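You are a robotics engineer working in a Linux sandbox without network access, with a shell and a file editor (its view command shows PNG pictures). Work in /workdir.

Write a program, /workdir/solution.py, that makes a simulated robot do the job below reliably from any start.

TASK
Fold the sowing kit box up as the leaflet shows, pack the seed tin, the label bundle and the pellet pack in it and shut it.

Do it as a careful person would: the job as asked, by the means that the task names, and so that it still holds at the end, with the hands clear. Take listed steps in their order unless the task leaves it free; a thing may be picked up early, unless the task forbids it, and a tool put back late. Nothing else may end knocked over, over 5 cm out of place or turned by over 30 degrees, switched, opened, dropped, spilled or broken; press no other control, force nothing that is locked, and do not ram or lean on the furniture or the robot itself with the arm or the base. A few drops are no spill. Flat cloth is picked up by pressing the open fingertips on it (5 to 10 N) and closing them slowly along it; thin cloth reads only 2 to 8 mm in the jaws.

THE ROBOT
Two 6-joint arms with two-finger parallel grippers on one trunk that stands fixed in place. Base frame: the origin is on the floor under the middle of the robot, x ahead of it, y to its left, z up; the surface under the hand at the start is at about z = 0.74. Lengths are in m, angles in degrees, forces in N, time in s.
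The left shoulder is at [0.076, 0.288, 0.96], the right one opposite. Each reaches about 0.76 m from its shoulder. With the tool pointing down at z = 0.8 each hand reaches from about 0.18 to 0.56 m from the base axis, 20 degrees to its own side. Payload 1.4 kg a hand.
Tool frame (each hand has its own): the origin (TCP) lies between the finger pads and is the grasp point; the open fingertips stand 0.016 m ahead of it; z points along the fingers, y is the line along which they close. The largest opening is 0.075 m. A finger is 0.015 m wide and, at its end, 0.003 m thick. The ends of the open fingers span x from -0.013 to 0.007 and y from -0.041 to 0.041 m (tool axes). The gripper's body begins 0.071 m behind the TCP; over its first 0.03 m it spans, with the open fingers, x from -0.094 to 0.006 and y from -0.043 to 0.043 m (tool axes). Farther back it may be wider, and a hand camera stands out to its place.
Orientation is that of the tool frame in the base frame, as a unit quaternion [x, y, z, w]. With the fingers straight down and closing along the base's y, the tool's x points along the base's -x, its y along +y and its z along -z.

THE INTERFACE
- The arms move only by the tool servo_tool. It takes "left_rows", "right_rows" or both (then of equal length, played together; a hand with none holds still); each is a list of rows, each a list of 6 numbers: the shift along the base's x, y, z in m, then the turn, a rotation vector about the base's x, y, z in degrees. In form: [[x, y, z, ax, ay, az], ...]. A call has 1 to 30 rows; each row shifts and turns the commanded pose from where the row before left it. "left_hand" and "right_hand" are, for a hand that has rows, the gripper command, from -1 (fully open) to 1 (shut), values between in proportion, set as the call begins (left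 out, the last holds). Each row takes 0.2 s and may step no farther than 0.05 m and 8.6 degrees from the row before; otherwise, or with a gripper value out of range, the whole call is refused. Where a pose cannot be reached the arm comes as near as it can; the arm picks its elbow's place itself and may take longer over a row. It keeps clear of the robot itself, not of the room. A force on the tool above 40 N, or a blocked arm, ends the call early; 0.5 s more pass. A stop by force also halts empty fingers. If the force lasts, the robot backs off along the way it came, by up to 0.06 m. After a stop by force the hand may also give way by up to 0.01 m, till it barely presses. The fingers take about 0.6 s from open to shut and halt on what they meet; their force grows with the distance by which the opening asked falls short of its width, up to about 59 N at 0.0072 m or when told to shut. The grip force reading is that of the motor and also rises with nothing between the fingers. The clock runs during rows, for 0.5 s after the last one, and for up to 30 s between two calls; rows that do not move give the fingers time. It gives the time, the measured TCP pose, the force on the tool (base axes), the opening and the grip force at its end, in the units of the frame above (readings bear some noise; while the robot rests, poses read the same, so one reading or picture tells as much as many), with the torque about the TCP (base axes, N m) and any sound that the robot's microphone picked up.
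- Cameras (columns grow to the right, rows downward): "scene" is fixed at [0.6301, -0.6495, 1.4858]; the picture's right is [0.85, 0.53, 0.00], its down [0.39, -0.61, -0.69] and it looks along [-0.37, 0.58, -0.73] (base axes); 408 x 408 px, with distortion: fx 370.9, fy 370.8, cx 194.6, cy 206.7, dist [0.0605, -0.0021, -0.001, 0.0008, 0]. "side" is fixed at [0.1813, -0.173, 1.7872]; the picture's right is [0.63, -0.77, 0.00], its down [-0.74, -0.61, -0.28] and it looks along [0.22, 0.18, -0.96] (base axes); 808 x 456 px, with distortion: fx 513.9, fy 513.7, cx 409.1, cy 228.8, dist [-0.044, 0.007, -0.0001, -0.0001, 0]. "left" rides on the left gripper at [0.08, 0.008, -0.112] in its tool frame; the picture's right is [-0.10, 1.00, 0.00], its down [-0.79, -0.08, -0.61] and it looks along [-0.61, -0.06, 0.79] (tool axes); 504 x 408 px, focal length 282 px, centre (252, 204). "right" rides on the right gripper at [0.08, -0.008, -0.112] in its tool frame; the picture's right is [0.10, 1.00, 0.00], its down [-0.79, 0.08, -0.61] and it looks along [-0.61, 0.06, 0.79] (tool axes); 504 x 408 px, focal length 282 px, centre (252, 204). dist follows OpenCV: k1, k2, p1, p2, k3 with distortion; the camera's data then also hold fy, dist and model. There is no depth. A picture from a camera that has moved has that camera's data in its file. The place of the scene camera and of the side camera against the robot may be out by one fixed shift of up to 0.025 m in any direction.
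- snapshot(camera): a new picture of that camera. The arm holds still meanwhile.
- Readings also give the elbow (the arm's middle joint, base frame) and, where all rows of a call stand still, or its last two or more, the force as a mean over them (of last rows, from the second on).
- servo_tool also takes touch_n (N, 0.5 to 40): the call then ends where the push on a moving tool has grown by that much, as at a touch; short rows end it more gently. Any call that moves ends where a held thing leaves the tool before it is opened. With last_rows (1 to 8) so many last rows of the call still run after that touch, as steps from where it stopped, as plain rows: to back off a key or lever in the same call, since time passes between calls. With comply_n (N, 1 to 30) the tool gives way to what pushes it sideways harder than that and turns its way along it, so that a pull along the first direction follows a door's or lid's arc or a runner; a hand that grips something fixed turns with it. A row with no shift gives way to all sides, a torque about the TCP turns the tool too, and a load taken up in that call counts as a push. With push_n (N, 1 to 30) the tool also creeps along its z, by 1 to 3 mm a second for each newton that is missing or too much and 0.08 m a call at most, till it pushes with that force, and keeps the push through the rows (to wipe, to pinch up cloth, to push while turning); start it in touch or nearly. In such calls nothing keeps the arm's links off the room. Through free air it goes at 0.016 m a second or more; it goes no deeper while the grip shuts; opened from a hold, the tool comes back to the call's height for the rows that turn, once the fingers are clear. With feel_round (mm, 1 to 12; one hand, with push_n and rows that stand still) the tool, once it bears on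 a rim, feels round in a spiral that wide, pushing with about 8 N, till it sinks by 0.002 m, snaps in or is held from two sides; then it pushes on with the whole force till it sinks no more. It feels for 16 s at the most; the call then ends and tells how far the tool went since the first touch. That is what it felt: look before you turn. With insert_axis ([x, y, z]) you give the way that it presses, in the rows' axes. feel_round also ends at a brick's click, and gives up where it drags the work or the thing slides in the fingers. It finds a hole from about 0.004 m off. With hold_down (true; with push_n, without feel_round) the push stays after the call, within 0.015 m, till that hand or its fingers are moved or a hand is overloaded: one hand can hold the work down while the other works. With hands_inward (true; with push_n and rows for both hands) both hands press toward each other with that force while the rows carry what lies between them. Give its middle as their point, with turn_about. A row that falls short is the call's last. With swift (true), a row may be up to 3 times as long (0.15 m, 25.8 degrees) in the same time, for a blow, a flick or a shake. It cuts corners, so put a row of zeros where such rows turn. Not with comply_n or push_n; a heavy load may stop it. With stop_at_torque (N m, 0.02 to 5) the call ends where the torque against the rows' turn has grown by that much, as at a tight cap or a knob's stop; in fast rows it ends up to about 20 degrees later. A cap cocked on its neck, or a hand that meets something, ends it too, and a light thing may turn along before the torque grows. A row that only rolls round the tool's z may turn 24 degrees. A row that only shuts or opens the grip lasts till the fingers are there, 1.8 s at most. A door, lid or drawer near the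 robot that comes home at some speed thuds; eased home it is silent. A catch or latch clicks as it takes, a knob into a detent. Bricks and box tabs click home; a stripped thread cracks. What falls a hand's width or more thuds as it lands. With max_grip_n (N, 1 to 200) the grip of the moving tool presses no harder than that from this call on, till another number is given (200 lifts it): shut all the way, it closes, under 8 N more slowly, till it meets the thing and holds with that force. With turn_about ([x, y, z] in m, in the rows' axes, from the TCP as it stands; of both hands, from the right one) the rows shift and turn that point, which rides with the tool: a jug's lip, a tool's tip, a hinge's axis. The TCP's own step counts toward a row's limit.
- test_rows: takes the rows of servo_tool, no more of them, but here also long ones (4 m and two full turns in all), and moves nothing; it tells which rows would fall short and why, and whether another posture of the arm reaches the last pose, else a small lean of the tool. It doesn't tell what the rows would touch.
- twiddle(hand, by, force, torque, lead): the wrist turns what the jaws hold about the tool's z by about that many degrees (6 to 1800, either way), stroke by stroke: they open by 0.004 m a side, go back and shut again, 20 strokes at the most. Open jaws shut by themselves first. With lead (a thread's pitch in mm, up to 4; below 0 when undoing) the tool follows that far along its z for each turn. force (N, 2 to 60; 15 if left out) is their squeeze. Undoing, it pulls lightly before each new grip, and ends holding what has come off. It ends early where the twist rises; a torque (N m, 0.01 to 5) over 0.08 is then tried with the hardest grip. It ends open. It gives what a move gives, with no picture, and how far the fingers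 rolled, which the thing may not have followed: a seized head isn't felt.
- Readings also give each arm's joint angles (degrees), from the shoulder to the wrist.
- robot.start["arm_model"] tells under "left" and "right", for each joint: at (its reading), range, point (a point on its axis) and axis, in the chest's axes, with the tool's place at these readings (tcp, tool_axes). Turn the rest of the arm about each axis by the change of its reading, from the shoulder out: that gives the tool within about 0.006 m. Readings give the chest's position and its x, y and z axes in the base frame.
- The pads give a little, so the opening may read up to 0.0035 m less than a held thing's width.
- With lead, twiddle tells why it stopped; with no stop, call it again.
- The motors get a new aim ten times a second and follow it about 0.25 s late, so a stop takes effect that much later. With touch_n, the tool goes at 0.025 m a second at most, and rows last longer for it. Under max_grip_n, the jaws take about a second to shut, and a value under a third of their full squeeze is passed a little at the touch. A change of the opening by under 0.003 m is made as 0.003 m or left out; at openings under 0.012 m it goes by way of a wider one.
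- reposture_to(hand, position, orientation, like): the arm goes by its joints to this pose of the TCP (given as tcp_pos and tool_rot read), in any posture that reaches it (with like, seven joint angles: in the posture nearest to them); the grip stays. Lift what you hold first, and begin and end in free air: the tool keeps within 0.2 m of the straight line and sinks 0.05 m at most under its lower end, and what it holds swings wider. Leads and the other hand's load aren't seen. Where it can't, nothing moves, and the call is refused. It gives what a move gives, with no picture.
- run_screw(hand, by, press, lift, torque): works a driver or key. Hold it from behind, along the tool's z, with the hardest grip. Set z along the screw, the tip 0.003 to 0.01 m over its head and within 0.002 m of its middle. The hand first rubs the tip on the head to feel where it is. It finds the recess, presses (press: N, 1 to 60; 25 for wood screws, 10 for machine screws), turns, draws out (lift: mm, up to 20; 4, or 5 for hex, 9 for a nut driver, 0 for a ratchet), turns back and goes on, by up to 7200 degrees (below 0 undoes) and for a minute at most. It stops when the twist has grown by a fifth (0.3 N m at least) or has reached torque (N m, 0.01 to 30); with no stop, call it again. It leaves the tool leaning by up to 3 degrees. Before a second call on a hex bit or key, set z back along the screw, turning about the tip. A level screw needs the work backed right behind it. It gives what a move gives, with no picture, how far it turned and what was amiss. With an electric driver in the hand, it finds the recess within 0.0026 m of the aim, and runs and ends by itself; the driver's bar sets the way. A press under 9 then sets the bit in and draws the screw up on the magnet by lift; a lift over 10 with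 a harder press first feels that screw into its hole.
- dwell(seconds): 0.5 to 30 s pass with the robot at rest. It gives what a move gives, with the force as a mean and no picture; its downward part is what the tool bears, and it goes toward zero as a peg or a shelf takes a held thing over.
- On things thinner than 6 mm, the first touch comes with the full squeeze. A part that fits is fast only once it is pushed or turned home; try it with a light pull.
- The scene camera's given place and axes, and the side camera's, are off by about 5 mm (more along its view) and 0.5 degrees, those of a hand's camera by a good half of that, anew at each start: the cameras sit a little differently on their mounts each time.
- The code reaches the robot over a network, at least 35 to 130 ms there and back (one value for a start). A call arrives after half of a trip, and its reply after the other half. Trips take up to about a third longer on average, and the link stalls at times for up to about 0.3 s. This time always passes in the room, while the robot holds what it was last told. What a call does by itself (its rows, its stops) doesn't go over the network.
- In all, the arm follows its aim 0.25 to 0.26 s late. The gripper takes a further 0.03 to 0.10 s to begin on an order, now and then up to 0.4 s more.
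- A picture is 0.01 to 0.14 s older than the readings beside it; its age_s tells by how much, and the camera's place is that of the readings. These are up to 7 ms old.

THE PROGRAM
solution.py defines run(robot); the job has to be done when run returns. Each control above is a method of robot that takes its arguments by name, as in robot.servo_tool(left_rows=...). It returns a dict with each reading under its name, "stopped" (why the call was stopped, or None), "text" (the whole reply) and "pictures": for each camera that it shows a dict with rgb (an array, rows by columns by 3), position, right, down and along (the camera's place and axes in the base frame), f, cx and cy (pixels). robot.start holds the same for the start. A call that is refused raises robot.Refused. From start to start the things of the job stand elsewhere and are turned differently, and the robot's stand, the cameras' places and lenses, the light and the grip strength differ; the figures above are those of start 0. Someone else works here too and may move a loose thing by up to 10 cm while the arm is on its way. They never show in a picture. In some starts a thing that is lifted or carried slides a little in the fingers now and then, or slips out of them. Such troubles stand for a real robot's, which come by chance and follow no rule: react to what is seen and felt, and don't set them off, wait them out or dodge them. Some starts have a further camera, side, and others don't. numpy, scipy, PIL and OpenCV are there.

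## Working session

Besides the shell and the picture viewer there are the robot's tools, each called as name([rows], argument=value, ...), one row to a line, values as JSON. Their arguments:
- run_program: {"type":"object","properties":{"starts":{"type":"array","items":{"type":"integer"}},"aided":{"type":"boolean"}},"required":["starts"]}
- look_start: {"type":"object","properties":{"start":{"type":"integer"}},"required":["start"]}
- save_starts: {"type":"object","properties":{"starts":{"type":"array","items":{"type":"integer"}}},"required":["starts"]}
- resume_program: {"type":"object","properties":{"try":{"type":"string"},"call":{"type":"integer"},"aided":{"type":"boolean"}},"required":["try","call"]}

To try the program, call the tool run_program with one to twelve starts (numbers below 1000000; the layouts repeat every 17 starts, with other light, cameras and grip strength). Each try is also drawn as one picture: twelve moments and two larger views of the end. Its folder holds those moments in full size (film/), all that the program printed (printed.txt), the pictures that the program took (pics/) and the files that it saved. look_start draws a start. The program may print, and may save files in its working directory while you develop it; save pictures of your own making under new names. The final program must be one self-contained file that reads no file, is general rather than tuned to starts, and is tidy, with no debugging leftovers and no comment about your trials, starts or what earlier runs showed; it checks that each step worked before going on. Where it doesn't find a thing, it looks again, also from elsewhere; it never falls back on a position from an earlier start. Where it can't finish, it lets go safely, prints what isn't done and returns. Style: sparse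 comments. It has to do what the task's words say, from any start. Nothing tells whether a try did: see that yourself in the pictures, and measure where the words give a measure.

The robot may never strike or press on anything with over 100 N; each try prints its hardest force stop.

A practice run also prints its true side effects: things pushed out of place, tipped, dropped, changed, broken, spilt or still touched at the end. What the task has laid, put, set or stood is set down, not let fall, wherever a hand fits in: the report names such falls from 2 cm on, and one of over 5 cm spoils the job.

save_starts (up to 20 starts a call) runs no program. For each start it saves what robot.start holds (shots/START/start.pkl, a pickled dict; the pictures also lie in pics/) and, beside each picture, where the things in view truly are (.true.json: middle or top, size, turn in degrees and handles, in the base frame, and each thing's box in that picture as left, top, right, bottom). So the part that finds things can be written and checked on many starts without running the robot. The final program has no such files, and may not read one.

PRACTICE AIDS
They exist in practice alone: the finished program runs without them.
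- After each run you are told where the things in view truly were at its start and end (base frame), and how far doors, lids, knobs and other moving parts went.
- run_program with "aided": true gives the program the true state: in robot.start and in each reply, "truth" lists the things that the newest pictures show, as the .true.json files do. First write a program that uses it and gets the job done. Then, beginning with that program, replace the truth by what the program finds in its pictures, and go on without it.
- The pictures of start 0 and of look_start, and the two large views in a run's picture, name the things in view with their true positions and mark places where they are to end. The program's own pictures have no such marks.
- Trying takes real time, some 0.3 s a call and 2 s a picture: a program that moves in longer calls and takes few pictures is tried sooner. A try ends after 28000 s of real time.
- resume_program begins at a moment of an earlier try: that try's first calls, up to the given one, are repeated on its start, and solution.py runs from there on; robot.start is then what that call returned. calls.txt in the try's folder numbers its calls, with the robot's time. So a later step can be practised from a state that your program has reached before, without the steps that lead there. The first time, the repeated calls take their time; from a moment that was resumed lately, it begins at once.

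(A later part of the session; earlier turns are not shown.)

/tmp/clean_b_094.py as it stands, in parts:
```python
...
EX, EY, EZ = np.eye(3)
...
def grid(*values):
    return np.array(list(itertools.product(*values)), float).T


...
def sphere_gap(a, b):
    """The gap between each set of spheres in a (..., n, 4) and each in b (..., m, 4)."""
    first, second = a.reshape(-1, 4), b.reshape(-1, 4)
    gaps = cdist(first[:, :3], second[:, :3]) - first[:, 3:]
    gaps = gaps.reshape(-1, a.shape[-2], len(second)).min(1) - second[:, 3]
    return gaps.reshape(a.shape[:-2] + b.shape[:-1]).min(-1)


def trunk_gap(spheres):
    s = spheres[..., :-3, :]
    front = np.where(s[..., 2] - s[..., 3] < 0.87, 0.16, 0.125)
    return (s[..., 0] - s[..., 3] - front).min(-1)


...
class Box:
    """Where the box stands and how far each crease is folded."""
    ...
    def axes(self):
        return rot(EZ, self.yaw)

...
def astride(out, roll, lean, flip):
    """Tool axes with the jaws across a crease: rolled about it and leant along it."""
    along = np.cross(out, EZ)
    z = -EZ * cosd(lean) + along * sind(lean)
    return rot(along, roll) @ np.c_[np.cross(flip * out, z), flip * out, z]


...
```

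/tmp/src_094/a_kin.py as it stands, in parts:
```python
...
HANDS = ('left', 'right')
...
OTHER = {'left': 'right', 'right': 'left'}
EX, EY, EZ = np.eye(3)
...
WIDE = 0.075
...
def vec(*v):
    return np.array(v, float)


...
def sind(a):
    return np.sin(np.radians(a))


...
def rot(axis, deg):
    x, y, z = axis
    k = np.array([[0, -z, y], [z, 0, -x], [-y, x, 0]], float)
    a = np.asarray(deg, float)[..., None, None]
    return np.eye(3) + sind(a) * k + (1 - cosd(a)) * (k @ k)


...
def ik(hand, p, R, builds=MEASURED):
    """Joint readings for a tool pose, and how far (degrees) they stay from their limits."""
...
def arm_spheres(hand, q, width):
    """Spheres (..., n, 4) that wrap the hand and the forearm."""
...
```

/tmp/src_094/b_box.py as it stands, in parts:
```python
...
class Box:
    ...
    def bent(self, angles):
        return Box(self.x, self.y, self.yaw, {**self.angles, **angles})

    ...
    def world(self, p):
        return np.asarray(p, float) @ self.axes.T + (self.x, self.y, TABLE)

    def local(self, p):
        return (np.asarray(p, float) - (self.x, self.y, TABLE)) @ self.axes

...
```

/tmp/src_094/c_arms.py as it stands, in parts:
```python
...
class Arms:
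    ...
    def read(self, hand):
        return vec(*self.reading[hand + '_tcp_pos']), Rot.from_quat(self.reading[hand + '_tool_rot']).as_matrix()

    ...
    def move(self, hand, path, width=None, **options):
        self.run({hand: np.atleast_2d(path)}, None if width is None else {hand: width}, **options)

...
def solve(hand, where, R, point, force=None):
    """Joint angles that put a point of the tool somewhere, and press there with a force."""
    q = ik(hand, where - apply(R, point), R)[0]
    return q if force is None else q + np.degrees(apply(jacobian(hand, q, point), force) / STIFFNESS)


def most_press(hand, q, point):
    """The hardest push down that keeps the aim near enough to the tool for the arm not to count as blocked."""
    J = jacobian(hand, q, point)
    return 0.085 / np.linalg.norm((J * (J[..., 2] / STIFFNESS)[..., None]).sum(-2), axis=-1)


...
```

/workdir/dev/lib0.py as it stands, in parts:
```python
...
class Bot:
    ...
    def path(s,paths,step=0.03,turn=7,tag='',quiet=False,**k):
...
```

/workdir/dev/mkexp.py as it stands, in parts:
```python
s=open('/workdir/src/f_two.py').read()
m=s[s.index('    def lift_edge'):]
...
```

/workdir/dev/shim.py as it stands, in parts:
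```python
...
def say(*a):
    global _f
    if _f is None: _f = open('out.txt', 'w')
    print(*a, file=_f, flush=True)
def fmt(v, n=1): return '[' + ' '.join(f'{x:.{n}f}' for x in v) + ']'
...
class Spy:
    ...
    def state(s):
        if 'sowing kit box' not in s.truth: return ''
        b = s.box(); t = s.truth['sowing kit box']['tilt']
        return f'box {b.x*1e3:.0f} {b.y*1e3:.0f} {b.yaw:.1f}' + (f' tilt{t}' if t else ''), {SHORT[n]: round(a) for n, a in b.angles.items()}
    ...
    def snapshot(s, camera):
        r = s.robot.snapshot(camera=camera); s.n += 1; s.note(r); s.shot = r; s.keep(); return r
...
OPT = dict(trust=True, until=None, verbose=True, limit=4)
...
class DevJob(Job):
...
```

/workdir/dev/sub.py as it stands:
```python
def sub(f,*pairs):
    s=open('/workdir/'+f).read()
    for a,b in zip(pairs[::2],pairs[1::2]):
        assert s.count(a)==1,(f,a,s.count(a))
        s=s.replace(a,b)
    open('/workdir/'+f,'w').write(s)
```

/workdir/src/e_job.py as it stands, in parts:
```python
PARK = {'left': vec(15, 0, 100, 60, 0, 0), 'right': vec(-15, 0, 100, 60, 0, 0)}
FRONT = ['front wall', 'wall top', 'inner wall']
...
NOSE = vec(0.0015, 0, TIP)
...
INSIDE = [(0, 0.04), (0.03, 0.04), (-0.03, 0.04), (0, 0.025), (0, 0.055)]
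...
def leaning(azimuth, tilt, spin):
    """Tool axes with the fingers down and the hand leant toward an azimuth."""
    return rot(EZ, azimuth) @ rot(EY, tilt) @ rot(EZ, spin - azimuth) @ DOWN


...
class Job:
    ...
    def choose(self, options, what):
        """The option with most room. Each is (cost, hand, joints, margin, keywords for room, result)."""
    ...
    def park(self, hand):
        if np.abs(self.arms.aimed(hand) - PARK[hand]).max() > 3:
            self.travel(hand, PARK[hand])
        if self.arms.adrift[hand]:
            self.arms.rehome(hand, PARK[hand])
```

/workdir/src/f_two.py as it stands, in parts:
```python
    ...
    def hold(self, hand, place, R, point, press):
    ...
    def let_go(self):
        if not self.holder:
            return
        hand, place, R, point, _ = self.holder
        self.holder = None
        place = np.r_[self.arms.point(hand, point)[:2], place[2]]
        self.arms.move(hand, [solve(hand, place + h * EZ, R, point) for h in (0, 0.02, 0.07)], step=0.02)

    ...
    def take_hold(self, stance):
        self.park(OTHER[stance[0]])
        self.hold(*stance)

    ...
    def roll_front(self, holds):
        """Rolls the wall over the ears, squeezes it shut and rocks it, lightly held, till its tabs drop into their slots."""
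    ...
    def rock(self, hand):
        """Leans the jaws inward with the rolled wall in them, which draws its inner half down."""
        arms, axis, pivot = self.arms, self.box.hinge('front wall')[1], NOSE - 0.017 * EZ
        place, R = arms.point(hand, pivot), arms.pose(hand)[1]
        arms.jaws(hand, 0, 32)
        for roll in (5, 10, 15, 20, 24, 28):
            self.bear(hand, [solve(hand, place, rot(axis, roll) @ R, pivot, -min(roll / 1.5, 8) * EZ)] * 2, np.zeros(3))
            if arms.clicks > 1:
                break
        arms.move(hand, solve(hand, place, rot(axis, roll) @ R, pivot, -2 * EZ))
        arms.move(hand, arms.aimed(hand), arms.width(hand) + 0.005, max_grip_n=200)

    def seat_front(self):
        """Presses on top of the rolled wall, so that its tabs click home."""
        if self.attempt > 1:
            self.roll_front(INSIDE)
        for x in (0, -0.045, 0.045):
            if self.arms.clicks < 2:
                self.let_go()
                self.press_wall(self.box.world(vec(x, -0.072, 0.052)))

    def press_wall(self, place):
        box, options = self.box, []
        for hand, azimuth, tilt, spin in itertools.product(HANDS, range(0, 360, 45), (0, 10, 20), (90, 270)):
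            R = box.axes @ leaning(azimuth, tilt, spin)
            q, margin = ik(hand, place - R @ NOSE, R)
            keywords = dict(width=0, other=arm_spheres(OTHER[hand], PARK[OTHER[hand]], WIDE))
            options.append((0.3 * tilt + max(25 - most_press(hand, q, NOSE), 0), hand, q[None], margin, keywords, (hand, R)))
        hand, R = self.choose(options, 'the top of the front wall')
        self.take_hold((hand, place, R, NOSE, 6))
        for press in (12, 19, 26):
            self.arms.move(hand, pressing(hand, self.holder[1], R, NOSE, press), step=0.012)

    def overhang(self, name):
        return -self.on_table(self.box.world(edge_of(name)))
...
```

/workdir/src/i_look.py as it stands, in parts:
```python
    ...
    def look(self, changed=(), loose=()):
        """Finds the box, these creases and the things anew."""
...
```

resume_program(try="094_start130", call=577, aided=true)

```text
start 130: the program ran to its end; ended at 1149 s after 120 calls; force stops 0; side effects: kit box is still touched; picture: runs/100_start130/film.png
truly, at the start (base frame, m): sowing kit box middle [0.496, 0.133, 0.741], turned 13.0 degrees; seed tin middle [0.539, -0.292, 0.75], turned -161.0 degrees; sowing kit box inside top [0.496, 0.135, 0.743], turned 13.0 degrees; label bundle middle [0.597, -0.148, 0.749], turned 162.0 degrees; pellet pack middle [0.469, -0.144, 0.75], turned -174.0 degrees; sowing kit box left side middle [0.394, 0.109, 0.741], turned to -0.0 degrees (shut 90.0, open 0.0); sowing kit box left front ear middle [0.417, 0.01, 0.741], turned to -0.0 degrees (shut 90.0, open 0.0); sowing kit box left back ear middle [0.371, 0.207, 0.741], turned to 0.0 degrees (shut 90.0, open 0.0); sowing kit box front wall middle [0.519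, 0.035, 0.741], turned to -0.0 degrees (shut 90.0, open 0.0); sowing kit box wall top middle [0.526, 0.009, 0.741], turned to -0.0 degrees (shut 90.0, open 0.0); sowing kit box back wall middle [0.474, 0.232, 0.741], turned to -0.0 degrees (shut 90.0, open 0.0); sowing kit box inner wall middle [0.532, -0.018, 0.741], turned to 0.0 degrees (shut 90.0, open 0.0); sowing kit box left lid wing middle [0.358, 0.306, 0.741], turned to 0.0 degrees (shut 90.0, open 0.0); sowing kit box lid middle [0.452, 0.325, 0.741], turned to 0.0 degrees (shut 90.0, open 0.0); sowing kit box right side middle [0.599, 0.157, 0.741], turned to -0.0 degrees (shut 90.0, open 0.0); sowing kit box right front ear middle [0.622, 0.058, 0.741], turned to -0.0 degrees (shut 90.0, open 0.0)
truly, at the end (base frame, m): sowing kit box middle [0.413, -0.044, 0.741], turned -2.0 degrees; seed tin middle [0.539, -0.292, 0.75], turned -161.0 degrees; sowing kit box inside top [0.413, -0.042, 0.743], turned -2.0 degrees; label bundle middle [0.423, -0.279, 0.749], turned -179.0 degrees; pellet pack middle [0.44, -0.358, 0.75], turned -180.0 degrees; sowing kit box back wall middle [0.417, 0.057, 0.741], turned to 0.1 degrees (shut 90.0, open 0.0); sowing kit box left back ear middle [0.362, 0.029, 0.765], turned to 96.8 degrees (shut 90.0, open 0.0); sowing kit box right back ear middle [0.47, 0.026, 0.765], turned to 93.2 degrees (shut 90.0, open 0.0); sowing kit box inner wall middle [0.409, -0.126, 0.793], turned to 71.6 degrees (shut 90.0, open 0.0); sowing kit box wall top middle [0.408, -0.149, 0.783], turned to 40.5 degrees (shut 90.0, open 0.0); sowing kit box front wall middle [0.409, -0.135, 0.761], turned to 52.2 degrees (shut 90.0, open 0.0); sowing kit box left side middle [0.332, -0.04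, 0.766], turned to 91.4 degrees (shut 90.0, open 0.0); sowing kit box right side middle [0.493, -0.047, 0.766], turned to 91.4 degrees (shut 90.0, open 0.0); sowing kit box right front ear middle [0.461, -0.12, 0.765], turned to 88.4 degrees (shut 90.0, open 0.0); sowing kit box left front ear middle [0.358, -0.115, 0.765], turned to 88.5 degrees (shut 90.0, open 0.0); sowing kit box lid middle [0.421, 0.152, 0.742], turned to -0.1 degrees (shut 90.0, open 0.0)
truly, parts that move: sowing kit box left side turns from 90 (shut) to 0 (open) degrees: -0 at the start, -0 to 91.6 on the way, 91.4 at the end; sowing kit box left front ear turns from 90 (shut) to 0 (open) degrees: -0 at the start, -0 to 90 on the way, 88.5 at the end; sowing kit box left back ear turns from 90 (shut) to 0 (open) degrees: 0 at the start, 0 to 96.9 on the way, 96.8 at the end; sowing kit box front wall turns from 90 (shut) to 0 (open) degrees: -0 at the start, -0 to 90.6 on the way, 52.2 at the end; sowing kit box wall top turns from 90 (shut) to 0 (open) degrees: -0 at the start, -0 to 75 on the way, 40.5 at the end; sowing kit box back wall turns from 90 (shut) to 0 (open) degrees: -0 at the start, -0 to 5.8 on the way, 0.1 at the end; sowing kit box inner wall turns from 90 (shut) to 0 (open) degrees: 0 at the start, 0 to 121.3 on the way, 71.6 at the end; sowing kit box left lid wing turns from 90 (shut) to 0 (open) degrees: 0 at the start, 0 to 0.3 on the way, 0.3 at the end
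```

```bash
cd /workdir && W=200 ./oe 100 | tail -n +26 | cut -c1-150
```

```text
#588 L[-5 54 4] w0 f[1 0 -14] R[0 -69 38] w31 f[2 2 -4] FW=78 WT=39 IW=88 | err 44 40 [-1 4 -3] ff [0 3.6 -2.5] felt [0.3 1.3 -5.0]
#589 L[-6 54 4] w0 f[0 0 -14] R[1 -65 31] w30 f[1 0 -2] FW=83 WT=46 IW=90 | err 48 48 [-2 0 0] slid [0 -1 0] ff [0 3.3 -3.0] felt [0.2 1.1 -5.2]
#590 L[-6 54 4] w0 f[-1 1 -13] R[0 -63 17] w30 f[2 0 -2] FW=87 WT=56 IW=93 LFE=90 RFE=90 | err 55 60 [-1 -1 7] slid [0 -1 0] ff [0 2.8 -3.5] felt [-0.
#591 R[-1 -64 23] w30 f[1 1 2] FW=86 WT=55
#592 R[-1 -64 22] w30 f[2 1 0]
#593 L[-5 54 4] w0 f[-1 -1 -14] R[0 -73 22] w8 f[-3 0 -2] FW=90 WT=65 IW=115
#594 R[0 -73 22] w8 f[-1 0 -2]
#595 R[0 -73 22] w8 f[-2 -1 -2]
  squeezed 8.4
VARIANT 0.028 32 14
#596 R[1 -72 22] w12 f[-2 -3 0] WT=64 IW=110
#597 R[-1 -72 23] w12 f[1 0 1]
#598 R[-1 -72 24] w12 f[1 0 2] BW=1
#599 R[-1 -73 25] w9 f[0 0 -1] WT=66 IW=114 box 412 -44 -2.9 tilt1
#600 R[-1 -73 25] w9 f[0 0 0]
#601 R[-1 -73 25] w9 f[0 0 1]
#602 R[-1 -73 25] w9 f[0 0 0]
#603 L[-5 54 4] w0 f[1 0 -15] R[-1 -72 25] w9 f[1 2 -1]
#604 L[-5 54 4] w0 f[1 -1 -16] R[-1 -72 26] w10 f[1 3 -5] WT=68 IW=112 BW=2 box 412 -44 -2.9 tilt2
#605 L[-5 55 4] w0 f[0 1 -13] R[-1 -74 21] w13 f[-1 3 -7] WT=69 IW=111 BW=0 box 412 -44 -2.9
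#606 L[-5 55 4] w0 f[-1 1 -13] R[-1 -75 20] w15 f[1 4 -10] WT=70 IW=110
#607 L[-5 55 4] w0 f[1 0 -14] R[-1 -75 19] w18 f[2 5 -11]
#608 L[-5 55 4] w0 f[0 0 -15] R[-1 -76 19] w20 f[1 6 -11] FW=91
#609 R[1 -73 21] w8 f[-1 -2 1] FW=90 WT=60 IW=119
VARIANT 0.028 55 8
#610 R[1 -72 21] w12 f[2 0 0] IW=115
#611 R[0 -72 22] w12 f[-1 0 2] WT=61 IW=113
#612 R[0 -72 24] w12 f[-1 -1 2] IW=112 BW=1
#613 R[0 -73 24] w8 f[-1 0 0] WT=64 IW=116
#614 R[0 -73 24] w8 f[0 -1 0]
#615 R[0 -73 24] w8 f[-1 -1 0]
#616 R[0 -73 24] w8 f[-1 0 -1] WT=63
#617 L[-5 55 4] w0 f[1 0 -15] R[0 -72 24] w9 f[2 2 -2] WT=64 box 412 -44 -2.9 tilt1
#618 L[-5 55 4] w0 f[1 0 -16] R[0 -72 26] w10 f[2 4 -6] WT=65 IW=114 BW=2 box 412 -44 -2.9 tilt2
#619 L[-5 55 5] w0 f[0 -2 -16] R[0 -72 29] w11 f[3 5 -8] FW=91 WT=67 IW=113 BW=3 box 412 -44 -2.7 tilt3
#620 L[-5 54 5] w0 f[0 -1 -16] R[0 -72 33] w12 f[2 5 -11] IW=112 BW=5 box 412 -43 -2.8 tilt5
#621 L[-4 54 5] w0 f[0 -1 -16] R[-1 -73 34] w14 f[2 6 -11] WT=68 BW=6 box 412 -43 -2.3 tilt5
#622 L[-4 54 5] w0 f[2 -1 -16] R[-1 -73 35] w16 f[2 6 -11]  box 412 -43 -2.3 tilt6
#623 R[0 -73 21] w8 f[-2 -2 -1] FW=90 WT=59 IW=120 BW=0 box 412 -44 -2.3
VARIANT 0.034 32 8
#624 R[-1 -70 21] w14 f[3 1 0] WT=60 IW=111
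#625 R[-1 -71 25] w14 f[-2 -1 1]
#626 R[0 -71 31] w14 f[-1 -1 2] FW=89 WT=59 IW=110 BW=2 box 412 -44 -2.3 tilt1
#627 R[0 -73 31] w8 f[-1 -1 0] FW=90 WT=62 IW=117 BW=1 box 412 -44 -2.9 tilt1
#628 R[0 -73 31] w8 f[-1 -1 -1]
#629 R[0 -73 31] w8 f[0 0 0] IW=118 box 412 -44 -3.0 tilt1
#630 R[0 -73 31] w8 f[1 0 0]
#631 L[-5 54 4] w0 f[1 -1 -14] R[0 -72 31] w9 f[2 2 -2] BW=2
#632 L[-5 54 4] w0 f[0 -1 -14] R[0 -72 29] w10 f[2 3 -5] WT=65 IW=115 BW=1 box 412 -44 -2.9 tilt1
#633 L[-5 54 4] w0 f[0 -1 -12] R[0 -73 29] w12 f[1 3 -5] WT=71 IW=109
#634 L[-5 54 4] w0 f[0 -2 -15] R[0 -73 30] w13 f[0 4 -6] WT=72 IW=108 BW=2 box 412 -44 -2.8 tilt2
#635 L[-5 54 4] w0 f[1 -1 -13] R[-1 -74 29] w15 f[0 3 -6]  box 412 -44 -2.8 tilt1
#636 L[-5 54 4] w0 f[1 0 -14] R[-1 -74 29] w17 f[2 4 -7]  box 412 -44 -2.8 tilt2
#637 R[1 -73 27] w8 f[-2 -1 0] WT=60 IW=120 BW=0 box 412 -44 -2.8
VARIANT 0.034 55 14
#638 R[1 -71 27] w13 f[0 0 0] FW=89 WT=58 IW=111
#639 R[0 -71 29] w13 f[-2 -1 2]
#640 R[0 -71 31] w13 f[-1 -2 3] BW=1 box 412 -44 -2.8 tilt1
#641 R[0 -73 31] w9 f[0 0 0] FW=90 WT=62 IW=117
#642 R[0 -73 31] w9 f[0 -1 1]  box 412 -44 -2.9 tilt1
#643 R[0 -73 31] w9 f[0 -2 1]
#644 R[0 -73 31] w9 f[0 -1 0]
#645 L[-5 54 4] w0 f[0 -2 -13] R[0 -72 30] w9 f[1 2 -2]
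#646 L[-5 54 4] w0 f[0 -1 -15] R[0 -72 30] w10 f[1 3 -5] WT=67 IW=113 box 412 -44 -2.8 tilt1
#647 L[-5 54 4] w0 f[1 -1 -15] R[0 -72 31] w11 f[3 5 -8] FW=91 WT=72 IW=108 BW=2 box 412 -44 -2.8 tilt2
#648 L[-5 55 4] w0 f[-1 -1 -12] R[-2 -74 26] w14 f[2 7 -10] WT=75 IW=106 BW=0 box 413 -44 -2.3
#649 L[-5 55 4] w0 f[0 0 -13] R[-2 -74 26] w15 f[5 7 -12] IW=105
#650 L[-5 55 4] w0 f[-1 0 -13] R[-2 -75 25] w17 f[2 7 -11]
#651 R[0 -73 28] w8 f[-2 -2 1] WT=58 IW=121
VARIANT 0.028 15 14
#652 R[-1 -72 28] w12 f[2 1 2] FW=90 IW=113
#653 R[0 -71 29] w12 f[-1 -1 -1]
#654 R[0 -72 28] w12 f[-1 -1 0]
#655 R[-1 -73 28] w8 f[-1 0 -1] WT=61 IW=118
#656 R[-1 -73 28] w8 f[0 -1 0]
#657 R[-1 -73 28] w8 f[-1 0 0]
#658 R[-1 -73 28] w8 f[-1 0 0]
#659 L[-6 54 4] w0 f[1 -1 -13] R[-1 -72 29] w9 f[1 2 -1] BW=1 box 413 -44 -2.3 tilt1
#660 L[-6 54 4] w0 f[1 0 -13] R[-1 -73 27] w11 f[-2 1 -6] WT=65 IW=115 BW=0 box 413 -44 -2.3
#661 L[-6 54 4] w0 f[2 0 -14] R[-1 -74 26] w12 f[1 2 -8] IW=114
#662 L[-5 54 4] w0 f[1 -1 -15] R[-1 -74 26] w14 f[3 2 -11] WT=66
#663 L[-5 54 4] w0 f[0 0 -13] R[-1 -75 25] w16 f[1 3 -13]
#664 L[-5 54 4] w0 f[1 -2 -14] R[-1 -75 25] w18 f[-2 0 -13]
#665 R[0 -73 25] w9 f[2 0 0] WT=61 IW=118
VARIANT 0.04 55 14
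#666 R[0 -72 26] w14 f[1 0 1] FW=89 WT=59 IW=109
#667 R[-1 -72 33] w14 f[-1 -1 2] WT=58 IW=108 BW=1 box 413 -44 -2.3 tilt1
#668 R[-1 -71 38] w14 f[0 -1 2] WT=57 IW=107 BW=2 box 413 -44 -2.3 tilt2
#669 R[-1 -71 40] w14 f[-2 -2 3] IW=106
#670 R[-1 -73 40] w9 f[0 -1 3] FW=90 WT=60 IW=118
#671 R[-1 -73 40] w9 f[-1 -1 4]  box 413 -44 -2.8 tilt2
#672 R[-1 -73 40] w9 f[0 -2 2]
#673 R[-1 -73 40] w9 f[1 -1 3]
#674 L[-6 54 4] w0 f[0 0 -13] R[-1 -73 38] w8 f[3 2 -2] IW=119 BW=1 box 413 -44 -2.8 tilt1
#675 L[-6 54 4] w0 f[0 0 -13] R[-1 -73 34] w10 f[0 2 -4] WT=62 IW=117 BW=0 box 413 -44 -2.8
#676 L[-5 54 4] w0 f[1 -1 -15] R[-1 -73 34] w11 f[2 3 -6] WT=68 IW=112 BW=1 box 413 -44 -2.3
#677 L[-5 54 4] w0 f[0 -1 -12] R[-1 -73 33] w12 f[4 5 -10] BW=0
#678 L[-5 54 4] w0 f[1 0 -14] R[-1 -73 32] w13 f[0 4 -11]
#679 L[-5 54 4] w0 f[1 0 -14] R[-1 -74 32] w14 f[1 6 -11] FW=91 WT=69 IW=111
#680 R[-1 -73 35] w8 f[0 1 0] WT=58 IW=121 LS=91 RS=91
#681 R[-1 -72 35] w60 f[-1 0 -1] FW=80 WT=46 IW=83 LFE=89 RFE=89
#682 R[0 -75 103] w60 f[-1 -1 0] FW=52 WT=40 IW=72 LFE=88 RFE=88
DONE 0
```

```bash
cd /workdir && sed -n '15,175p' src/e_job.py; sed -n '/^def leaning/,/^def /p' src/*.py | head -12
```

```text
INSIDE = [(0, 0.04), (0.03, 0.04), (-0.03, 0.04), (0, 0.025), (0, 0.055)]
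FLOOR = [(0, -0.015), (0, -0.03), (0, 0), (0.02, -0.02), (-0.02, -0.02)]
DRAG_SPOTS = [('base', (0, 0)), ('lid', (0, 0.2)), ('front wall', (0, -0.1)), ('inner wall', (0, -0.155)), ('lid', (0, 0.25)),
              ('back wall', (0, 0.1)), ('lid', (0.05, 0.2)), ('lid', (-0.05, 0.2)), ('base', (0.04, -0.02)), ('base', (-0.04, -0.02))]
PLACES = {'seed tin': (-0.037, -0.014, 0), 'label bundle': (0, 0.041, 0), 'pellet pack': (0.028, -0.017, 90)}


def astride(out, roll, lean, flip):
    """Tool axes with the jaws across a crease: rolled about it and leant along it."""
    along = np.cross(out, EZ)
    z = -EZ * cosd(lean) + along * sind(lean)
    return rot(along, roll) @ np.c_[np.cross(flip * out, z), flip * out, z]


def leaning(azimuth, tilt, spin):
    """Tool axes with the fingers down and the hand leant toward an azimuth."""
    return rot(EZ, azimuth) @ rot(EY, tilt) @ rot(EZ, spin - azimuth) @ DOWN


def upright_axes():
    R = leaning(*grid(range(0, 360, 45), (0, 15, 30, 42), range(0, 360, 30)))
    return R[np.unique(np.round(R.reshape(-1, 9), 3) + 0.0, axis=0, return_index=True)[1]]


UPRIGHT = upright_axes()
LOWEST = CORNERS[np.argmin(UPRIGHT[:, 2] @ CORNERS.T, axis=1)]


def low_corner(R):
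    return 0.0015 + np.clip(-R[2, 0] * 0.05, -0.0055, 0.0055)


def moved(hand, q, shift):
    """Joint angles with the tool shifted, or raised at the shoulder where that is out of reach."""
    p, R = fk(hand, q)
    there, margin = ik(hand, p + shift, R)
    return there if margin > 1 else np.clip(q + vec(0, -150, 0, 0, 0, 0) * shift[2], *LIMITS.T)


def worth(room):
    """The first millimetres of room count most, and with none it cannot be done."""
    return np.where(room > 0, 20 * np.tanh(np.maximum(room, 0) / 9), -np.inf)


def cheapest_climb(costs):
    """The cheapest way through rows of costs that never goes to a lower column: its columns and its cost."""
    totals = list(itertools.accumulate(costs, lambda before, row: np.minimum.accumulate(before) + row))
    columns = [costs.shape[1] - 1]
    for total in totals[::-1]:
        columns.append(np.argmin(total[:columns[-1] + 1]))
    return columns[:0:-1], totals[-1].min()


class Job:
    def __init__(self, robot):
        self.arms = Arms(robot)
        self.eyes = Eyes(self.arms)
        self.box = Box(0.4, 0.15, 0)
        self.leaflet = Leaflet(vec(0.53, -0.15, TABLE), vec(0.53, 0.6, TABLE))
        self.table, self.home, self.items = None, None, {}
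        self.holder, self.held_at, self.taken = None, None, None
        self.tries, self.calibrated, self.doing = collections.Counter(), False, 'find the box'
        self.slides, self.attempt, self.dice, self.righted = 0, 1, np.random.default_rng(0), set()

    def rooms(self, hand, q, width, slabs=(), tip=0.012):
        """How much room each posture leaves to the trunk, the table, the leaflet and the things, in steps of 2 mm."""
        p, R = fk(hand, q)
        spheres = arm_spheres(hand, q, width)
        gap = np.minimum(trunk_gap(spheres), (spheres[..., 18:, 2] - spheres[..., 18:, 3]).min(-1) - TABLE)
        shape = hand_points(hand, round(width, 3))
        shape = shape[shape[:, 2] < TIP - tip]
        points = p[..., None, :] + shape @ np.swapaxes(R, -1, -2)
        gap = np.minimum(gap, ((points[..., 2] - TABLE) / np.clip((TIP - shape[:, 2]) / 0.1, 0.12, 1)).min(-1))
        gap = np.minimum(gap, self.leaflet.gap(spheres))
        slabs = list(slabs) + [item.slab() for name, item in self.items.items() if name != self.taken and not (self.taken and self.packed(name))]
        return 500 * np.minimum(gap, 3 * (slab_gap(points, slabs) - 0.002))

    def room(self, hand, q, width, slabs=(), other=None, tip=0.012):
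        other = self.arms.spheres(OTHER[hand]) if other is None else other
        return min(self.rooms(hand, q, width, slabs, tip).min(), 500 * sphere_gap(arm_spheres(hand, q, width), other).min())

    def whim(self):
        """A cost that makes a new try go about it in another way."""
        return self.dice.uniform(0, 4 * min(self.attempt - 1, 3))

    def choose(self, options, what):
        """The option with most room. Each is (cost, hand, joints, margin, keywords for room, result)."""
        best, result = -np.inf, None
        options = [(cost + self.whim(), *rest) for cost, *rest in options]
        for cost, hand, q, margin, keywords, value in sorted(options, key=lambda o: o[0] - min(o[3], 20)):
            if min(margin, 20) - cost <= best or margin < 2:
                continue
            room = min(margin, 20, self.room(hand, q, **keywords))
            if room > 0 and room - cost > best:
                best, result = room - cost, value
        if result is None:
            raise OutOfReach(f'no way to reach {what}')
        return result

    def travel(self, hand, goal, width=None, rest=0):
        """Through free air to the joint angles of the goal."""
        arms = self.arms
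        start = arms.aimed(hand)
        opening = max(arms.width(hand), width or 0)

        aside = 0.07 * SIDE[hand] * EY
        vias = [[], [PARK[hand]]] + [[moved(hand, goal, aside + (x, 0, 0.03))] for x in (0, -0.05, 0.05)]
        best = None
        for height, via in itertools.product((0, 0.04, 0.08, 0.14), vias):
            knots = [start, moved(hand, start, height * EZ), *via, moved(hand, goal, height * EZ), goal]
            path = np.vstack([np.linspace(a, b, int(np.abs(b - a).max() / 5) + 2)[1:] for a, b in zip(knots, knots[1:])])
            room = min(self.room(hand, path, opening, self.box.slabs(), tip=-0.1), 12)
            if best is None or room - 0.03 * len(path) > best[0]:
                best = room - 0.03 * len(path), path, room
            if room == 12:
                break
        ends = self.room(hand, vec(start, goal), opening, self.box.slabs(), tip=-0.1)
        if best[2] < min(ends, 0) - 1:
            raise Trouble(f'no free way for the {hand} hand')
        arms.move(hand, np.vstack([best[1]] + [goal] * rest), width, step=0.045, turn=8, max_grip_n=200)

    def park(self, hand):
        if np.abs(self.arms.aimed(hand) - PARK[hand]).max() > 3:
            self.travel(hand, PARK[hand])
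        if self.arms.adrift[hand]:
            self.arms.rehome(hand, PARK[hand])
def leaning(azimuth, tilt, spin):
    """Tool axes with the fingers down and the hand leant toward an azimuth."""
    return rot(EZ, azimuth) @ rot(EY, tilt) @ rot(EZ, spin - azimuth) @ DOWN


def upright_axes():
```

```bash
cd /workdir && python - <<'P'
import sys; sys.path.insert(0,'dev')
from sub import sub
sub('src/f_two.py',
"""            if arms.clicks > 1:
                break
        arms.move(hand, solve(hand, place, rot(axis, roll) @ R, pivot, -2 * EZ))
""",
"""            if arms.clicks > 1:
                break
        else:
            roll = 0
            arms.move(hand, [solve(hand, place, rot(axis, a) @ R, pivot) for a in (14, 0, 0)], 0, max_grip_n=15)
            self.let_go()
            with contextlib.suppress(OutOfReach):
                self.press_wall([OTHER[hand]], (-0.06, 0.06), (20, 30, 40, 50))
                self.let_go()
        arms.move(hand, solve(hand, place, rot(axis, roll) @ R, pivot, -2 * EZ))
""",
'''"""Leans the jaws inward with the rolled wall in them, which draws its inner half down."""''',
'''"""Leans the jaws inward with the rolled wall in them, which draws its inner half down; failing that, the other hand presses on it."""''',
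"""                self.let_go()
                self.press_wall(self.box.world(vec(x, -0.072, 0.052)))

    def press_wall(self, place):
        box, options = self.box, []
        for hand, azimuth, tilt, spin in itertools.product(HANDS, range(0, 360, 45), (0, 10, 20), (90, 270)):
            R = box.axes @ leaning(azimuth, tilt, spin)
            q, margin = ik(hand, place - R @ NOSE, R)
            keywords = dict(width=0, other=arm_spheres(OTHER[hand], PARK[OTHER[hand]], WIDE))
            options.append((0.3 * tilt + max(25 - most_press(hand, q, NOSE), 0), hand, q[None], margin, keywords, (hand, R)))
        hand, R = self.choose(options, 'the top of the front wall')
        self.take_hold((hand, place, R, NOSE, 6))
""",
"""                self.let_go()
                for hand in HANDS:
                    self.park(hand)
                self.press_wall(HANDS, [x], (0, 10, 20))

    def press_wall(self, hands, spots, tilts):
        box, options = self.box, []
        for hand, x, azimuth, tilt, spin in itertools.product(hands, spots, range(0, 360, 45), tilts, (90, 270)):
            place, R = box.world(vec(x, -0.072, 0.052)), box.axes @ leaning(azimuth, tilt, spin)
            q, margin = ik(hand, place - R @ NOSE, R)
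            cost = 0.3 * tilt * (1 + abs(sind(azimuth))) + max(25 - most_press(hand, q, NOSE), 0)
            options.append((cost, hand, q[None], margin, dict(width=0), (hand, place, R)))
        hand, place, R = self.choose(options, 'the top of the front wall')
        say('press', hand, fmt(box.local(place) * 1e3), fmt(-R[:, 2] @ box.axes, 2))
        self.hold(hand, place, R, NOSE, 6)
""")
P
cat > /tmp/res2.py <<'P'
OPT.update(until="lid wing", trust=False, limit=2)
def run(robot):
    job = DevJob(robot); arms = job.arms
    try:
        job.spy.truth = {}
        arms.aim = {h: arms.read(h) for h in HANDS}; job.spy.aim = dict(arms.aim); job.holder = None; arms.clicks = 0; job.righted = {'left side', 'right side'}
        for h in HANDS: job.spy.snapshot(h)
        job.spy.snapshot('scene')
        job.box = job.spy.box().bent({'right side': 92})
        say('TRUE', job.spy.state())
        for h in HANDS: arms.adrift[h] = 0.001; job.park(h)
        job.attempt = 2
        say('STEP roll 1')
        job.roll_front(INSIDE); say('DONE', arms.clicks); job.look(FRONT, ['left side', 'right side'])
    except Stop: say('STOPPED')
    except Exception:
        import traceback; say('CRASH', traceback.format_exc())
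P
./mk /tmp/res2.py - 095_start130:562; ./sx 093 | grep -o "click tabs home[^;]*" | sort | uniq -c; grep -c "STEP click" runs/09[035]*/out.txt runs/08*/out.txt 2>/dev/null | grep -v ":0"
```

```text
runs/093_start116/out.txt:1
runs/081_start12/out.txt:4
runs/081_start5/out.txt:4
runs/089_start61/out.txt:1
```

resume_program(try="094_start130", call=577, aided=true)

```text
start 130: the program ran to its end; ended at 1067 s after 53 calls; force stops 0; side effects: none; picture: runs/101_start130/film.png
truly, at the start (base frame, m): sowing kit box middle [0.496, 0.133, 0.741], turned 13.0 degrees; seed tin middle [0.539, -0.292, 0.75], turned -161.0 degrees; sowing kit box inside top [0.496, 0.135, 0.743], turned 13.0 degrees; label bundle middle [0.597, -0.148, 0.749], turned 162.0 degrees; pellet pack middle [0.469, -0.144, 0.75], turned -174.0 degrees; sowing kit box left side middle [0.394, 0.109, 0.741], turned to -0.0 degrees (shut 90.0, open 0.0); sowing kit box left front ear middle [0.417, 0.01, 0.741], turned to -0.0 degrees (shut 90.0, open 0.0); sowing kit box left back ear middle [0.371, 0.207, 0.741], turned to 0.0 degrees (shut 90.0, open 0.0); sowing kit box front wall middle [0.519, 0.035, 0.741], turned to -0.0 degrees (shut 90.0, open 0.0); sowing kit box wall top middle [0.526, 0.009, 0.741], turned to -0.0 degrees (shut 90.0, open 0.0); sowing kit box back wall middle [0.474, 0.232, 0.741], turned to -0.0 degrees (shut 90.0, open 0.0); sowing kit box inner wall middle [0.532, -0.018, 0.741], turned to 0.0 degrees (shut 90.0, open 0.0); sowing kit box left lid wing middle [0.358, 0.306, 0.741], turned to 0.0 degrees (shut 90.0, open 0.0); sowing kit box lid middle [0.452, 0.325, 0.741], turned to 0.0 degrees (shut 90.0, open 0.0); sowing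 kit box right side middle [0.599, 0.157, 0.741], turned to -0.0 degrees (shut 90.0, open 0.0); sowing kit box right front ear middle [0.622, 0.058, 0.741], turned to -0.0 degrees (shut 90.0, open 0.0)
truly, at the end (base frame, m): sowing kit box middle [0.412, -0.042, 0.742], turned -3.0 degrees; seed tin middle [0.539, -0.292, 0.75], turned -161.0 degrees; sowing kit box inside top [0.412, -0.041, 0.743], turned -3.0 degrees; label bundle middle [0.423, -0.279, 0.749], turned -179.0 degrees; pellet pack middle [0.44, -0.358, 0.75], turned -180.0 degrees; sowing kit box inner wall middle [0.408, -0.126, 0.795], turned to 68.5 degrees (shut 90.0, open 0.0); sowing kit box wall top middle [0.407, -0.148, 0.783], turned to 38.8 degrees (shut 90.0, open 0.0); sowing kit box left back ear middle [0.361, 0.03, 0.765], turned to 96.8 degrees (shut 90.0, open 0.0); sowing kit box left front ear middle [0.357, -0.114, 0.765], turned to 88.5 degrees (shut 90.0, open 0.0); sowing kit box front wall middle [0.408, -0.134, 0.761], turned to 52.3 degrees (shut 90.0, open 0.0); sowing kit box left side middle [0.331, -0.039, 0.766], turned to 91.6 degrees (shut 90.0, open 0.0); sowing kit box back wall middle [0.416, 0.058, 0.742], turned to -0.0 degrees (shut 90.0, open 0.0); sowing kit box right back ear middle [0.469, 0.027, 0.765], turned to 93.2 degrees (shut 90.0, open 0.0); sowing kit box right front ear middle [0.46, -0.118, 0.765], turned to 88.5 degrees (shut 90.0, open 0.0); sowing kit box left lid wing middle [0.326, 0.161, 0.742], turned to 0.3 degrees (shut 90.0, open 0.0); sowing kit box lid middle [0.421, 0.154, 0.741], turned to 0.0 degrees (shut 90.0, open 0.0)
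truly, parts that move: sowing kit box left side turns from 90 (shut) to 0 (open) degrees: -0 at the start, -0 to 91.6 on the way, 91.6 at the end; sowing kit box left front ear turns from 90 (shut) to 0 (open) degrees: -0 at the start, -0 to 90 on the way, 88.5 at the end; sowing kit box left back ear turns from 90 (shut) to 0 (open) degrees: 0 at the start, 0 to 96.9 on the way, 96.8 at the end; sowing kit box front wall turns from 90 (shut) to 0 (open) degrees: -0 at the start, -0 to 90.6 on the way, 52.3 at the end; sowing kit box wall top turns from 90 (shut) to 0 (open) degrees: -0 at the start, -0 to 70.3 on the way, 38.8 at the end; sowing kit box back wall turns from 90 (shut) to 0 (open) degrees: -0 at the start, -0 to 2.6 on the way, -0 at the end; sowing kit box inner wall turns from 90 (shut) to 0 (open) degrees: 0 at the start, 0 to 115.4 on the way, 68.5 at the end; sowing kit box left lid wing turns from 90 (shut) to 0 (open) degrees: 0 at the start, 0 to 0.3 on the way, 0.3 at the end
```

```bash
cd /workdir && W=200 ./oe 101 | tail -n +28 | cut -c1-170
```

```text
#590 L[-5 53 4] w0 f[0 0 -14] R[-1 -64 26] w31 f[-1 0 -2] FW=85 WT=50 IW=90 LFE=90 | err 50 53 [-1 -2 3] slid [-1 -2 0] ff [0 3.2 -3.1] felt [0.1 0.2 -3.9]
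#591 L[-6 53 4] w0 f[2 0 -12] R[0 -66 14] w28 f[2 0 -1] FW=87 WT=58 IW=97 RFE=90 | err 60 60 [-3 0 5] slid [-2 -2 0] ff [0 2.5 -3.7] felt [0 -0.8 -2.5]
#592 R[-1 -66 20] w29 f[1 1 2] WT=56 IW=95
#593 R[-1 -66 21] w29 f[1 0 0]
#594 R[-1 -66 22] w29 f[1 0 1] IW=94
#595 L[-5 54 4] w0 f[-1 1 -14] R[0 -73 21] w8 f[-3 -1 -2] FW=90 WT=65 IW=115
#596 R[0 -73 21] w8 f[-1 -2 -1]
#597 R[0 -73 21] w8 f[-1 -1 -2]
  squeezed 8.4
#598 R[0 -73 21] w9 f[-2 -1 -2]
#599 R[0 -73 21] w9 f[-2 -1 -1]
#600 L[-5 54 4] w0 f[-1 -1 -14] R[-1 -72 22] w9 f[2 2 -3] WT=66 IW=114 BW=1
#601 L[-5 54 4] w0 f[1 -1 -14] R[-1 -72 23] w10 f[1 4 -5] WT=68 IW=112 box 412 -44 -2.9 tilt1
#602 L[-5 54 4] w0 f[0 0 -12] R[-2 -73 22] w12 f[0 4 -7] WT=69 IW=111
#603 L[-5 54 4] w0 f[1 -1 -14] R[-2 -74 25] w14 f[1 5 -7] WT=70 IW=110 BW=2 box 412 -44 -2.9 tilt2
#604 L[-5 54 5] w0 f[1 -1 -14] R[-2 -74 26] w16 f[2 4 -8] BW=3 box 412 -44 -2.8 tilt3
#605 L[-5 54 4] w0 f[0 1 -12] R[-2 -76 23] w19 f[1 4 -8] FW=91 BW=2 box 412 -44 -2.7 tilt1
#606 R[0 -73 20] w9 f[-1 -1 2] FW=90 WT=64 IW=115 BW=0 box 412 -44 -2.7
#607 L[-6 54 73] w0 f[0 0 1]
#608 R[0 -74 19] w9 f[1 0 -1]
#609 R[0 -72 19] w13 f[0 -1 -1] WT=62 IW=111 box 412 -46 -2.8
#610 R[-2 -74 19] w60 f[0 0 0] FW=57 WT=39 IW=69 LFE=89 RFE=89 box 412 -43 -2.8
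#611 R[0 -76 87] w60 f[-2 0 1] FW=52 IW=68 LFE=88 RFE=88 box 412 -42 -2.8
DONE 0
#612 L[-71 101 245] w0 f[1 -1 0]
#614 R[-57 -146 245] w0 f[-1 -1 0]  box 412 -42 -2.7
LOOK #615 t1067 cpu3.1 box 411 -42 -2.8 err -0.7 0.0 -0.1 FW=52 WT=39(+8) IW=68(-8) LS=92 LFE=88 LBE=97 RS=92(+3) RFE=88 RBE=93
```

```bash
cd /workdir && sed -n '/^def arm_spheres/,/^def trunk_gap/p' src/*.py; sed -n '/^def hand_points/,/^def /p' src/*.py | head -24; sed -n 1,40p dev/dry.py
```

```text
def arm_spheres(hand, q, width):
    """Spheres (..., n, 4) that wrap the hand and the forearm."""
    p, R, joints, axes = chain(hand, q)
    s = hand_spheres(hand, width)
    t = vec(0, 0.2, 0.4, 0.6, 0.8, 1)[:, None]
    centres = np.concatenate([p[..., None, :] + s[:, :3] @ np.swapaxes(R, -1, -2),
                              joints[..., 4:5, :] + 0.068 * axes[..., 4:5, :],
                              joints[..., 3:4, :] * (1 - t) + joints[..., 2:3, :] * t], -2)
    radii = np.r_[s[:, 3], 0.043, 0.05, [0.04] * 5]
    return np.concatenate([centres, np.broadcast_to(radii[:, None], centres.shape[:-1] + (1,))], -1)


def sphere_gap(a, b):
    """The gap between each set of spheres in a (..., n, 4) and each in b (..., m, 4)."""
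    first, second = a.reshape(-1, 4), b.reshape(-1, 4)
    gaps = cdist(first[:, :3], second[:, :3]) - first[:, 3:]
    gaps = gaps.reshape(-1, a.shape[-2], len(second)).min(1) - second[:, 3]
    return gaps.reshape(a.shape[:-2] + b.shape[:-1]).min(-1)


def trunk_gap(spheres):
def hand_points(hand, width):
    """Points on the surface of the fingers, the rail, the motor and the camera (tool frame)."""
    rows = list(finger_points(width, 11)[1:])
    rows += itertools.product(np.linspace(-0.08, 0.008, 6), np.linspace(-0.048, 0.048, 7), (-0.062, -0.088))
    rows += itertools.product((-0.094,), (-0.018, 0, 0.018), (-0.075, -0.093, -0.112))
    eye = vec(0.088, 0.008 * SIDE[hand], -0.122)
    rows += [eye + rot(EY, -38) @ d for d in itertools.product((-0.021, 0, 0.021), (-0.021, 0.021), (-0.012, 0.012))]
    rows += [(x, 0, -0.125) for x in (0.01, 0.03, 0.05)]
    return np.array(rows)


CARD = 0.003
CREASE = 1.75
BAND_OFFSET = 0.01
LEAFLET_LEAN = 20.0
LEAFLET_HEIGHT = 0.28
LEAFLET_WIDTH = 0.42
SIZES = {'seed tin': (0.053, 0.053, 0.02), 'label bundle': (0.1, 0.02, 0.018), 'pellet pack': (0.07, 0.045, 0.02)}


def mirrored(half):
import sys,pickle,json,glob,os
import numpy as np
from scipy.spatial.transform import Rotation as Rot
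src=open('/workdir/solution.py').read()
s=int(sys.argv[1]) if len(sys.argv)>1 else 0
seen=set()
class Mock:
    class Refused(Exception): pass
    def __init__(m):
        m.start=pickle.load(open(f'/workdir/shots/{s}/start.pkl','rb'));th={}
        for f in glob.glob(f'/workdir/shots/{s}/pics/*.true.json'):
            for t in json.load(open(f))['things']: th[t['name']]=t
        m.things=dict(th)
        for n in G['SIZES']: m.things.setdefault(n,dict(centre=[.4,-.33],yaw=0))
        if G['STATE']: m.start.update(G['STATE']['reading']);th={('sowing kit box '+k if k in G['PANELS'] else k):v for k,v in G['STATE']['truth'].items()}
        m.start['truth']=list(th.values());m.r={k:v for k,v in m.start.items()};m.n=0
        m.aim={h:(np.array(m.r[h+'_tcp_pos']),Rot.from_quat(m.r[h+'_tool_rot']).as_matrix()) for h in('left','right')}
        if G['STATE']: m.aim=dict(G['STATE']['aim'])
    def servo_tool(m,**k):
        m.n+=1;r=dict(m.r)
        for h in('left','right'):
            if h+'_rows' not in k: continue
            if h+'_hand' in k: r[h+'_width']=max((1-k[h+'_hand'])/2*0.075,0.0) if k[h+'_hand']<1 or k.get('max_grip_n',200)==200 else (G['SIZES'][m.job.taken][1] if m.job.taken else 0.003)
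            p,R=m.aim[h]
            for row in k[h+'_rows']:
                assert np.linalg.norm(row[:3])<=0.05 and np.linalg.norm(row[3:])<=8.6
                p=p+row[:3];R=Rot.from_rotvec(row[3:],degrees=True).as_matrix()@R
                q,mg=G['ik'](h,p,R,G['NOMINAL'])
                if mg<0 and (m.n,h) not in seen: seen.add((m.n,h));print('row out of reach, call',m.n,h,np.round(q),round(mg,1))
            m.aim[h]=p,R;off=G['OFF0'][h] if 'OFF0' in G else 0;qa=q+off;qt=qa.copy()
            tips=np.array([[0.0015,sg*(r[h+'_width']/2+0.001),0.016] for sg in(1,-1)]);F=np.zeros(2)
            for it in range(200):
                pp,RR=G['fk'](h,qt,G['NOMINAL']);z=(pp+tips@RR.T)[:,2]
                if it==0 and z.min()>0.743: break
                F=np.maximum(F+(0.743-z)*60,0)
                qt=0.5*qt+0.5*(qa+np.degrees(sum(G['jacobian'](h,qt,t)[:,2]*f for t,f in zip(tips,F))/G['STIFFNESS']))
            pp,RR=G['fk'](h,qt-off,G['NOMINAL']);r[h+'_tcp_pos']=list(pp);r[h+'_tool_rot']=list(Rot.from_matrix(RR).as_quat());r[h+'_force']=[0,0,F.sum()]
            r[h+'_grip_force']=10
        m.r=r;return r
    def reposture_to(m,hand,position,orientation):
```

```bash
cd /workdir && cat > /tmp/reach.py <<'P'
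import numpy as np, itertools
G={}; exec(open('/tmp/clean_b_094.py').read(), G); globals().update(G)
for bx,by,yaw in ((0.412,-0.044,-3),(0.385,-0.04,0),(0.385,0.06,180)):
  box=Box(bx,by,yaw)
  for hand,flip,lean in itertools.product(HANDS,(1,-1),(0,)):
    R=box.axes@astride(-EY,0,lean,flip); p=box.world(vec(0,-0.073,0.02))
    q,m=ik(hand,p-R@NOSE,R)
    if m<3: continue
    S=arm_spheres(hand,q,0.009); o=OTHER[hand]
    x,az,tilt,spin=grid((-0.07,-0.06,0.06,0.07),range(0,360,30),(10,20,30,40,50,60),range(0,360,30))
    RR=box.axes@leaning(az,tilt,spin); pl=box.world(np.c_[x,0*x-0.072,0*x+0.052])
    qq,mm=ik(o,pl-RR@NOSE,RR); sp=arm_spheres(o,qq,0)
    gap=sphere_gap(sp,S)*1e3; tg=trunk_gap(sp)*1e3
    ok=(mm>3)&(tg>4)
    print(bx,by,yaw,hand,flip,lean,'n',ok.sum())
    for t in (20,30,40,50,60):
        k=np.flatnonzero(ok&(tilt==t))
        for i in k[np.argsort(-gap[k])[:2]]: print('   ',x[i],az[i],tilt[i],spin[i],'gap',round(gap[i]),'m',round(mm[i]),'trunk',round(tg[i]),'press',round(float(most_press(o,qq[i],NOSE))))
P
python /tmp/reach.py; sed -n '/^def hand_spheres/,/^def arm_spheres/p' src/*.py
```

```text
0.412 -0.044 -3 right -1 0 n 757
    -0.07 120.0 20.0 60.0 gap 2 m 11 trunk 99 press 12
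    -0.07 210.0 20.0 210.0 gap 0 m 17 trunk 44 press 17
    -0.06 120.0 30.0 60.0 gap 14 m 12 trunk 93 press 10
    -0.07 90.0 30.0 60.0 gap 10 m 14 trunk 126 press 12
    -0.06 120.0 40.0 60.0 gap 23 m 11 trunk 82 press 9
    -0.07 120.0 40.0 60.0 gap 19 m 10 trunk 74 press 9
    -0.06 120.0 50.0 60.0 gap 34 m 9 trunk 76 press 9
    -0.07 120.0 50.0 60.0 gap 32 m 9 trunk 69 press 9
    -0.07 120.0 60.0 60.0 gap 45 m 7 trunk 40 press 9
    -0.06 120.0 60.0 60.0 gap 42 m 7 trunk 50 press 9
0.385 -0.04 0 right -1 0 n 758
    -0.07 120.0 20.0 60.0 gap 2 m 5 trunk 77 press 12
    -0.07 210.0 20.0 210.0 gap 0 m 17 trunk 28 press 18
    -0.06 120.0 30.0 60.0 gap 14 m 6 trunk 70 press 10
    -0.07 90.0 30.0 60.0 gap 10 m 8 trunk 101 press 12
    -0.06 120.0 40.0 60.0 gap 23 m 6 trunk 59 press 9
    -0.07 120.0 40.0 60.0 gap 19 m 5 trunk 51 press 9
    -0.06 120.0 50.0 60.0 gap 34 m 5 trunk 53 press 9
    -0.07 120.0 50.0 60.0 gap 32 m 4 trunk 46 press 9
    -0.06 120.0 60.0 60.0 gap 42 m 4 trunk 23 press 9
    -0.06 120.0 60.0 30.0 gap 30 m 34 trunk 7 press 9
0.385 0.06 180 left 1 0 n 675
    0.07 60.0 20.0 120.0 gap 2 m 4 trunk 78 press 12
    0.06 60.0 20.0 120.0 gap 1 m 5 trunk 86 press 12
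    0.06 60.0 30.0 120.0 gap 14 m 5 trunk 71 press 10
    0.07 90.0 30.0 120.0 gap 10 m 6 trunk 101 press 11
    0.06 60.0 40.0 120.0 gap 23 m 4 trunk 60 press 9
    0.07 60.0 40.0 120.0 gap 19 m 3 trunk 52 press 9
    0.06 60.0 50.0 120.0 gap 34 m 4 trunk 54 press 8
    0.06 60.0 50.0 150.0 gap 17 m 34 trunk 13 press 9
    0.06 60.0 60.0 150.0 gap 30 m 33 trunk 7 press 8
    0.06 90.0 60.0 0.0 gap 29 m 6 trunk 53 press 8
def hand_spheres(hand, width):
    rows = [(-0.044, 0, -0.10, 0.032), (-0.044, 0, -0.135, 0.032), (-0.044, 0, -0.166, 0.035),
            (-0.078, 0, -0.092, 0.022), (0.085, 0.008 * SIDE[hand], -0.118, 0.026), (0.03, 0, -0.125, 0.012)]
    for s in (-1, 1):
        y = s * width / 2
        rows += [(0.001, y + s * 0.002, 0.010, 0.007), (-0.005, y + s * 0.005, -0.008, 0.013),
                 (-0.008, y + s * 0.012, -0.038, 0.018), (-0.035, y + s * 0.012, -0.042, 0.02),
                 (-0.015, s * 0.03, -0.072, 0.022), (-0.06, s * 0.03, -0.072, 0.022)]
    return np.array(rows)


def arm_spheres(hand, q, width):
```

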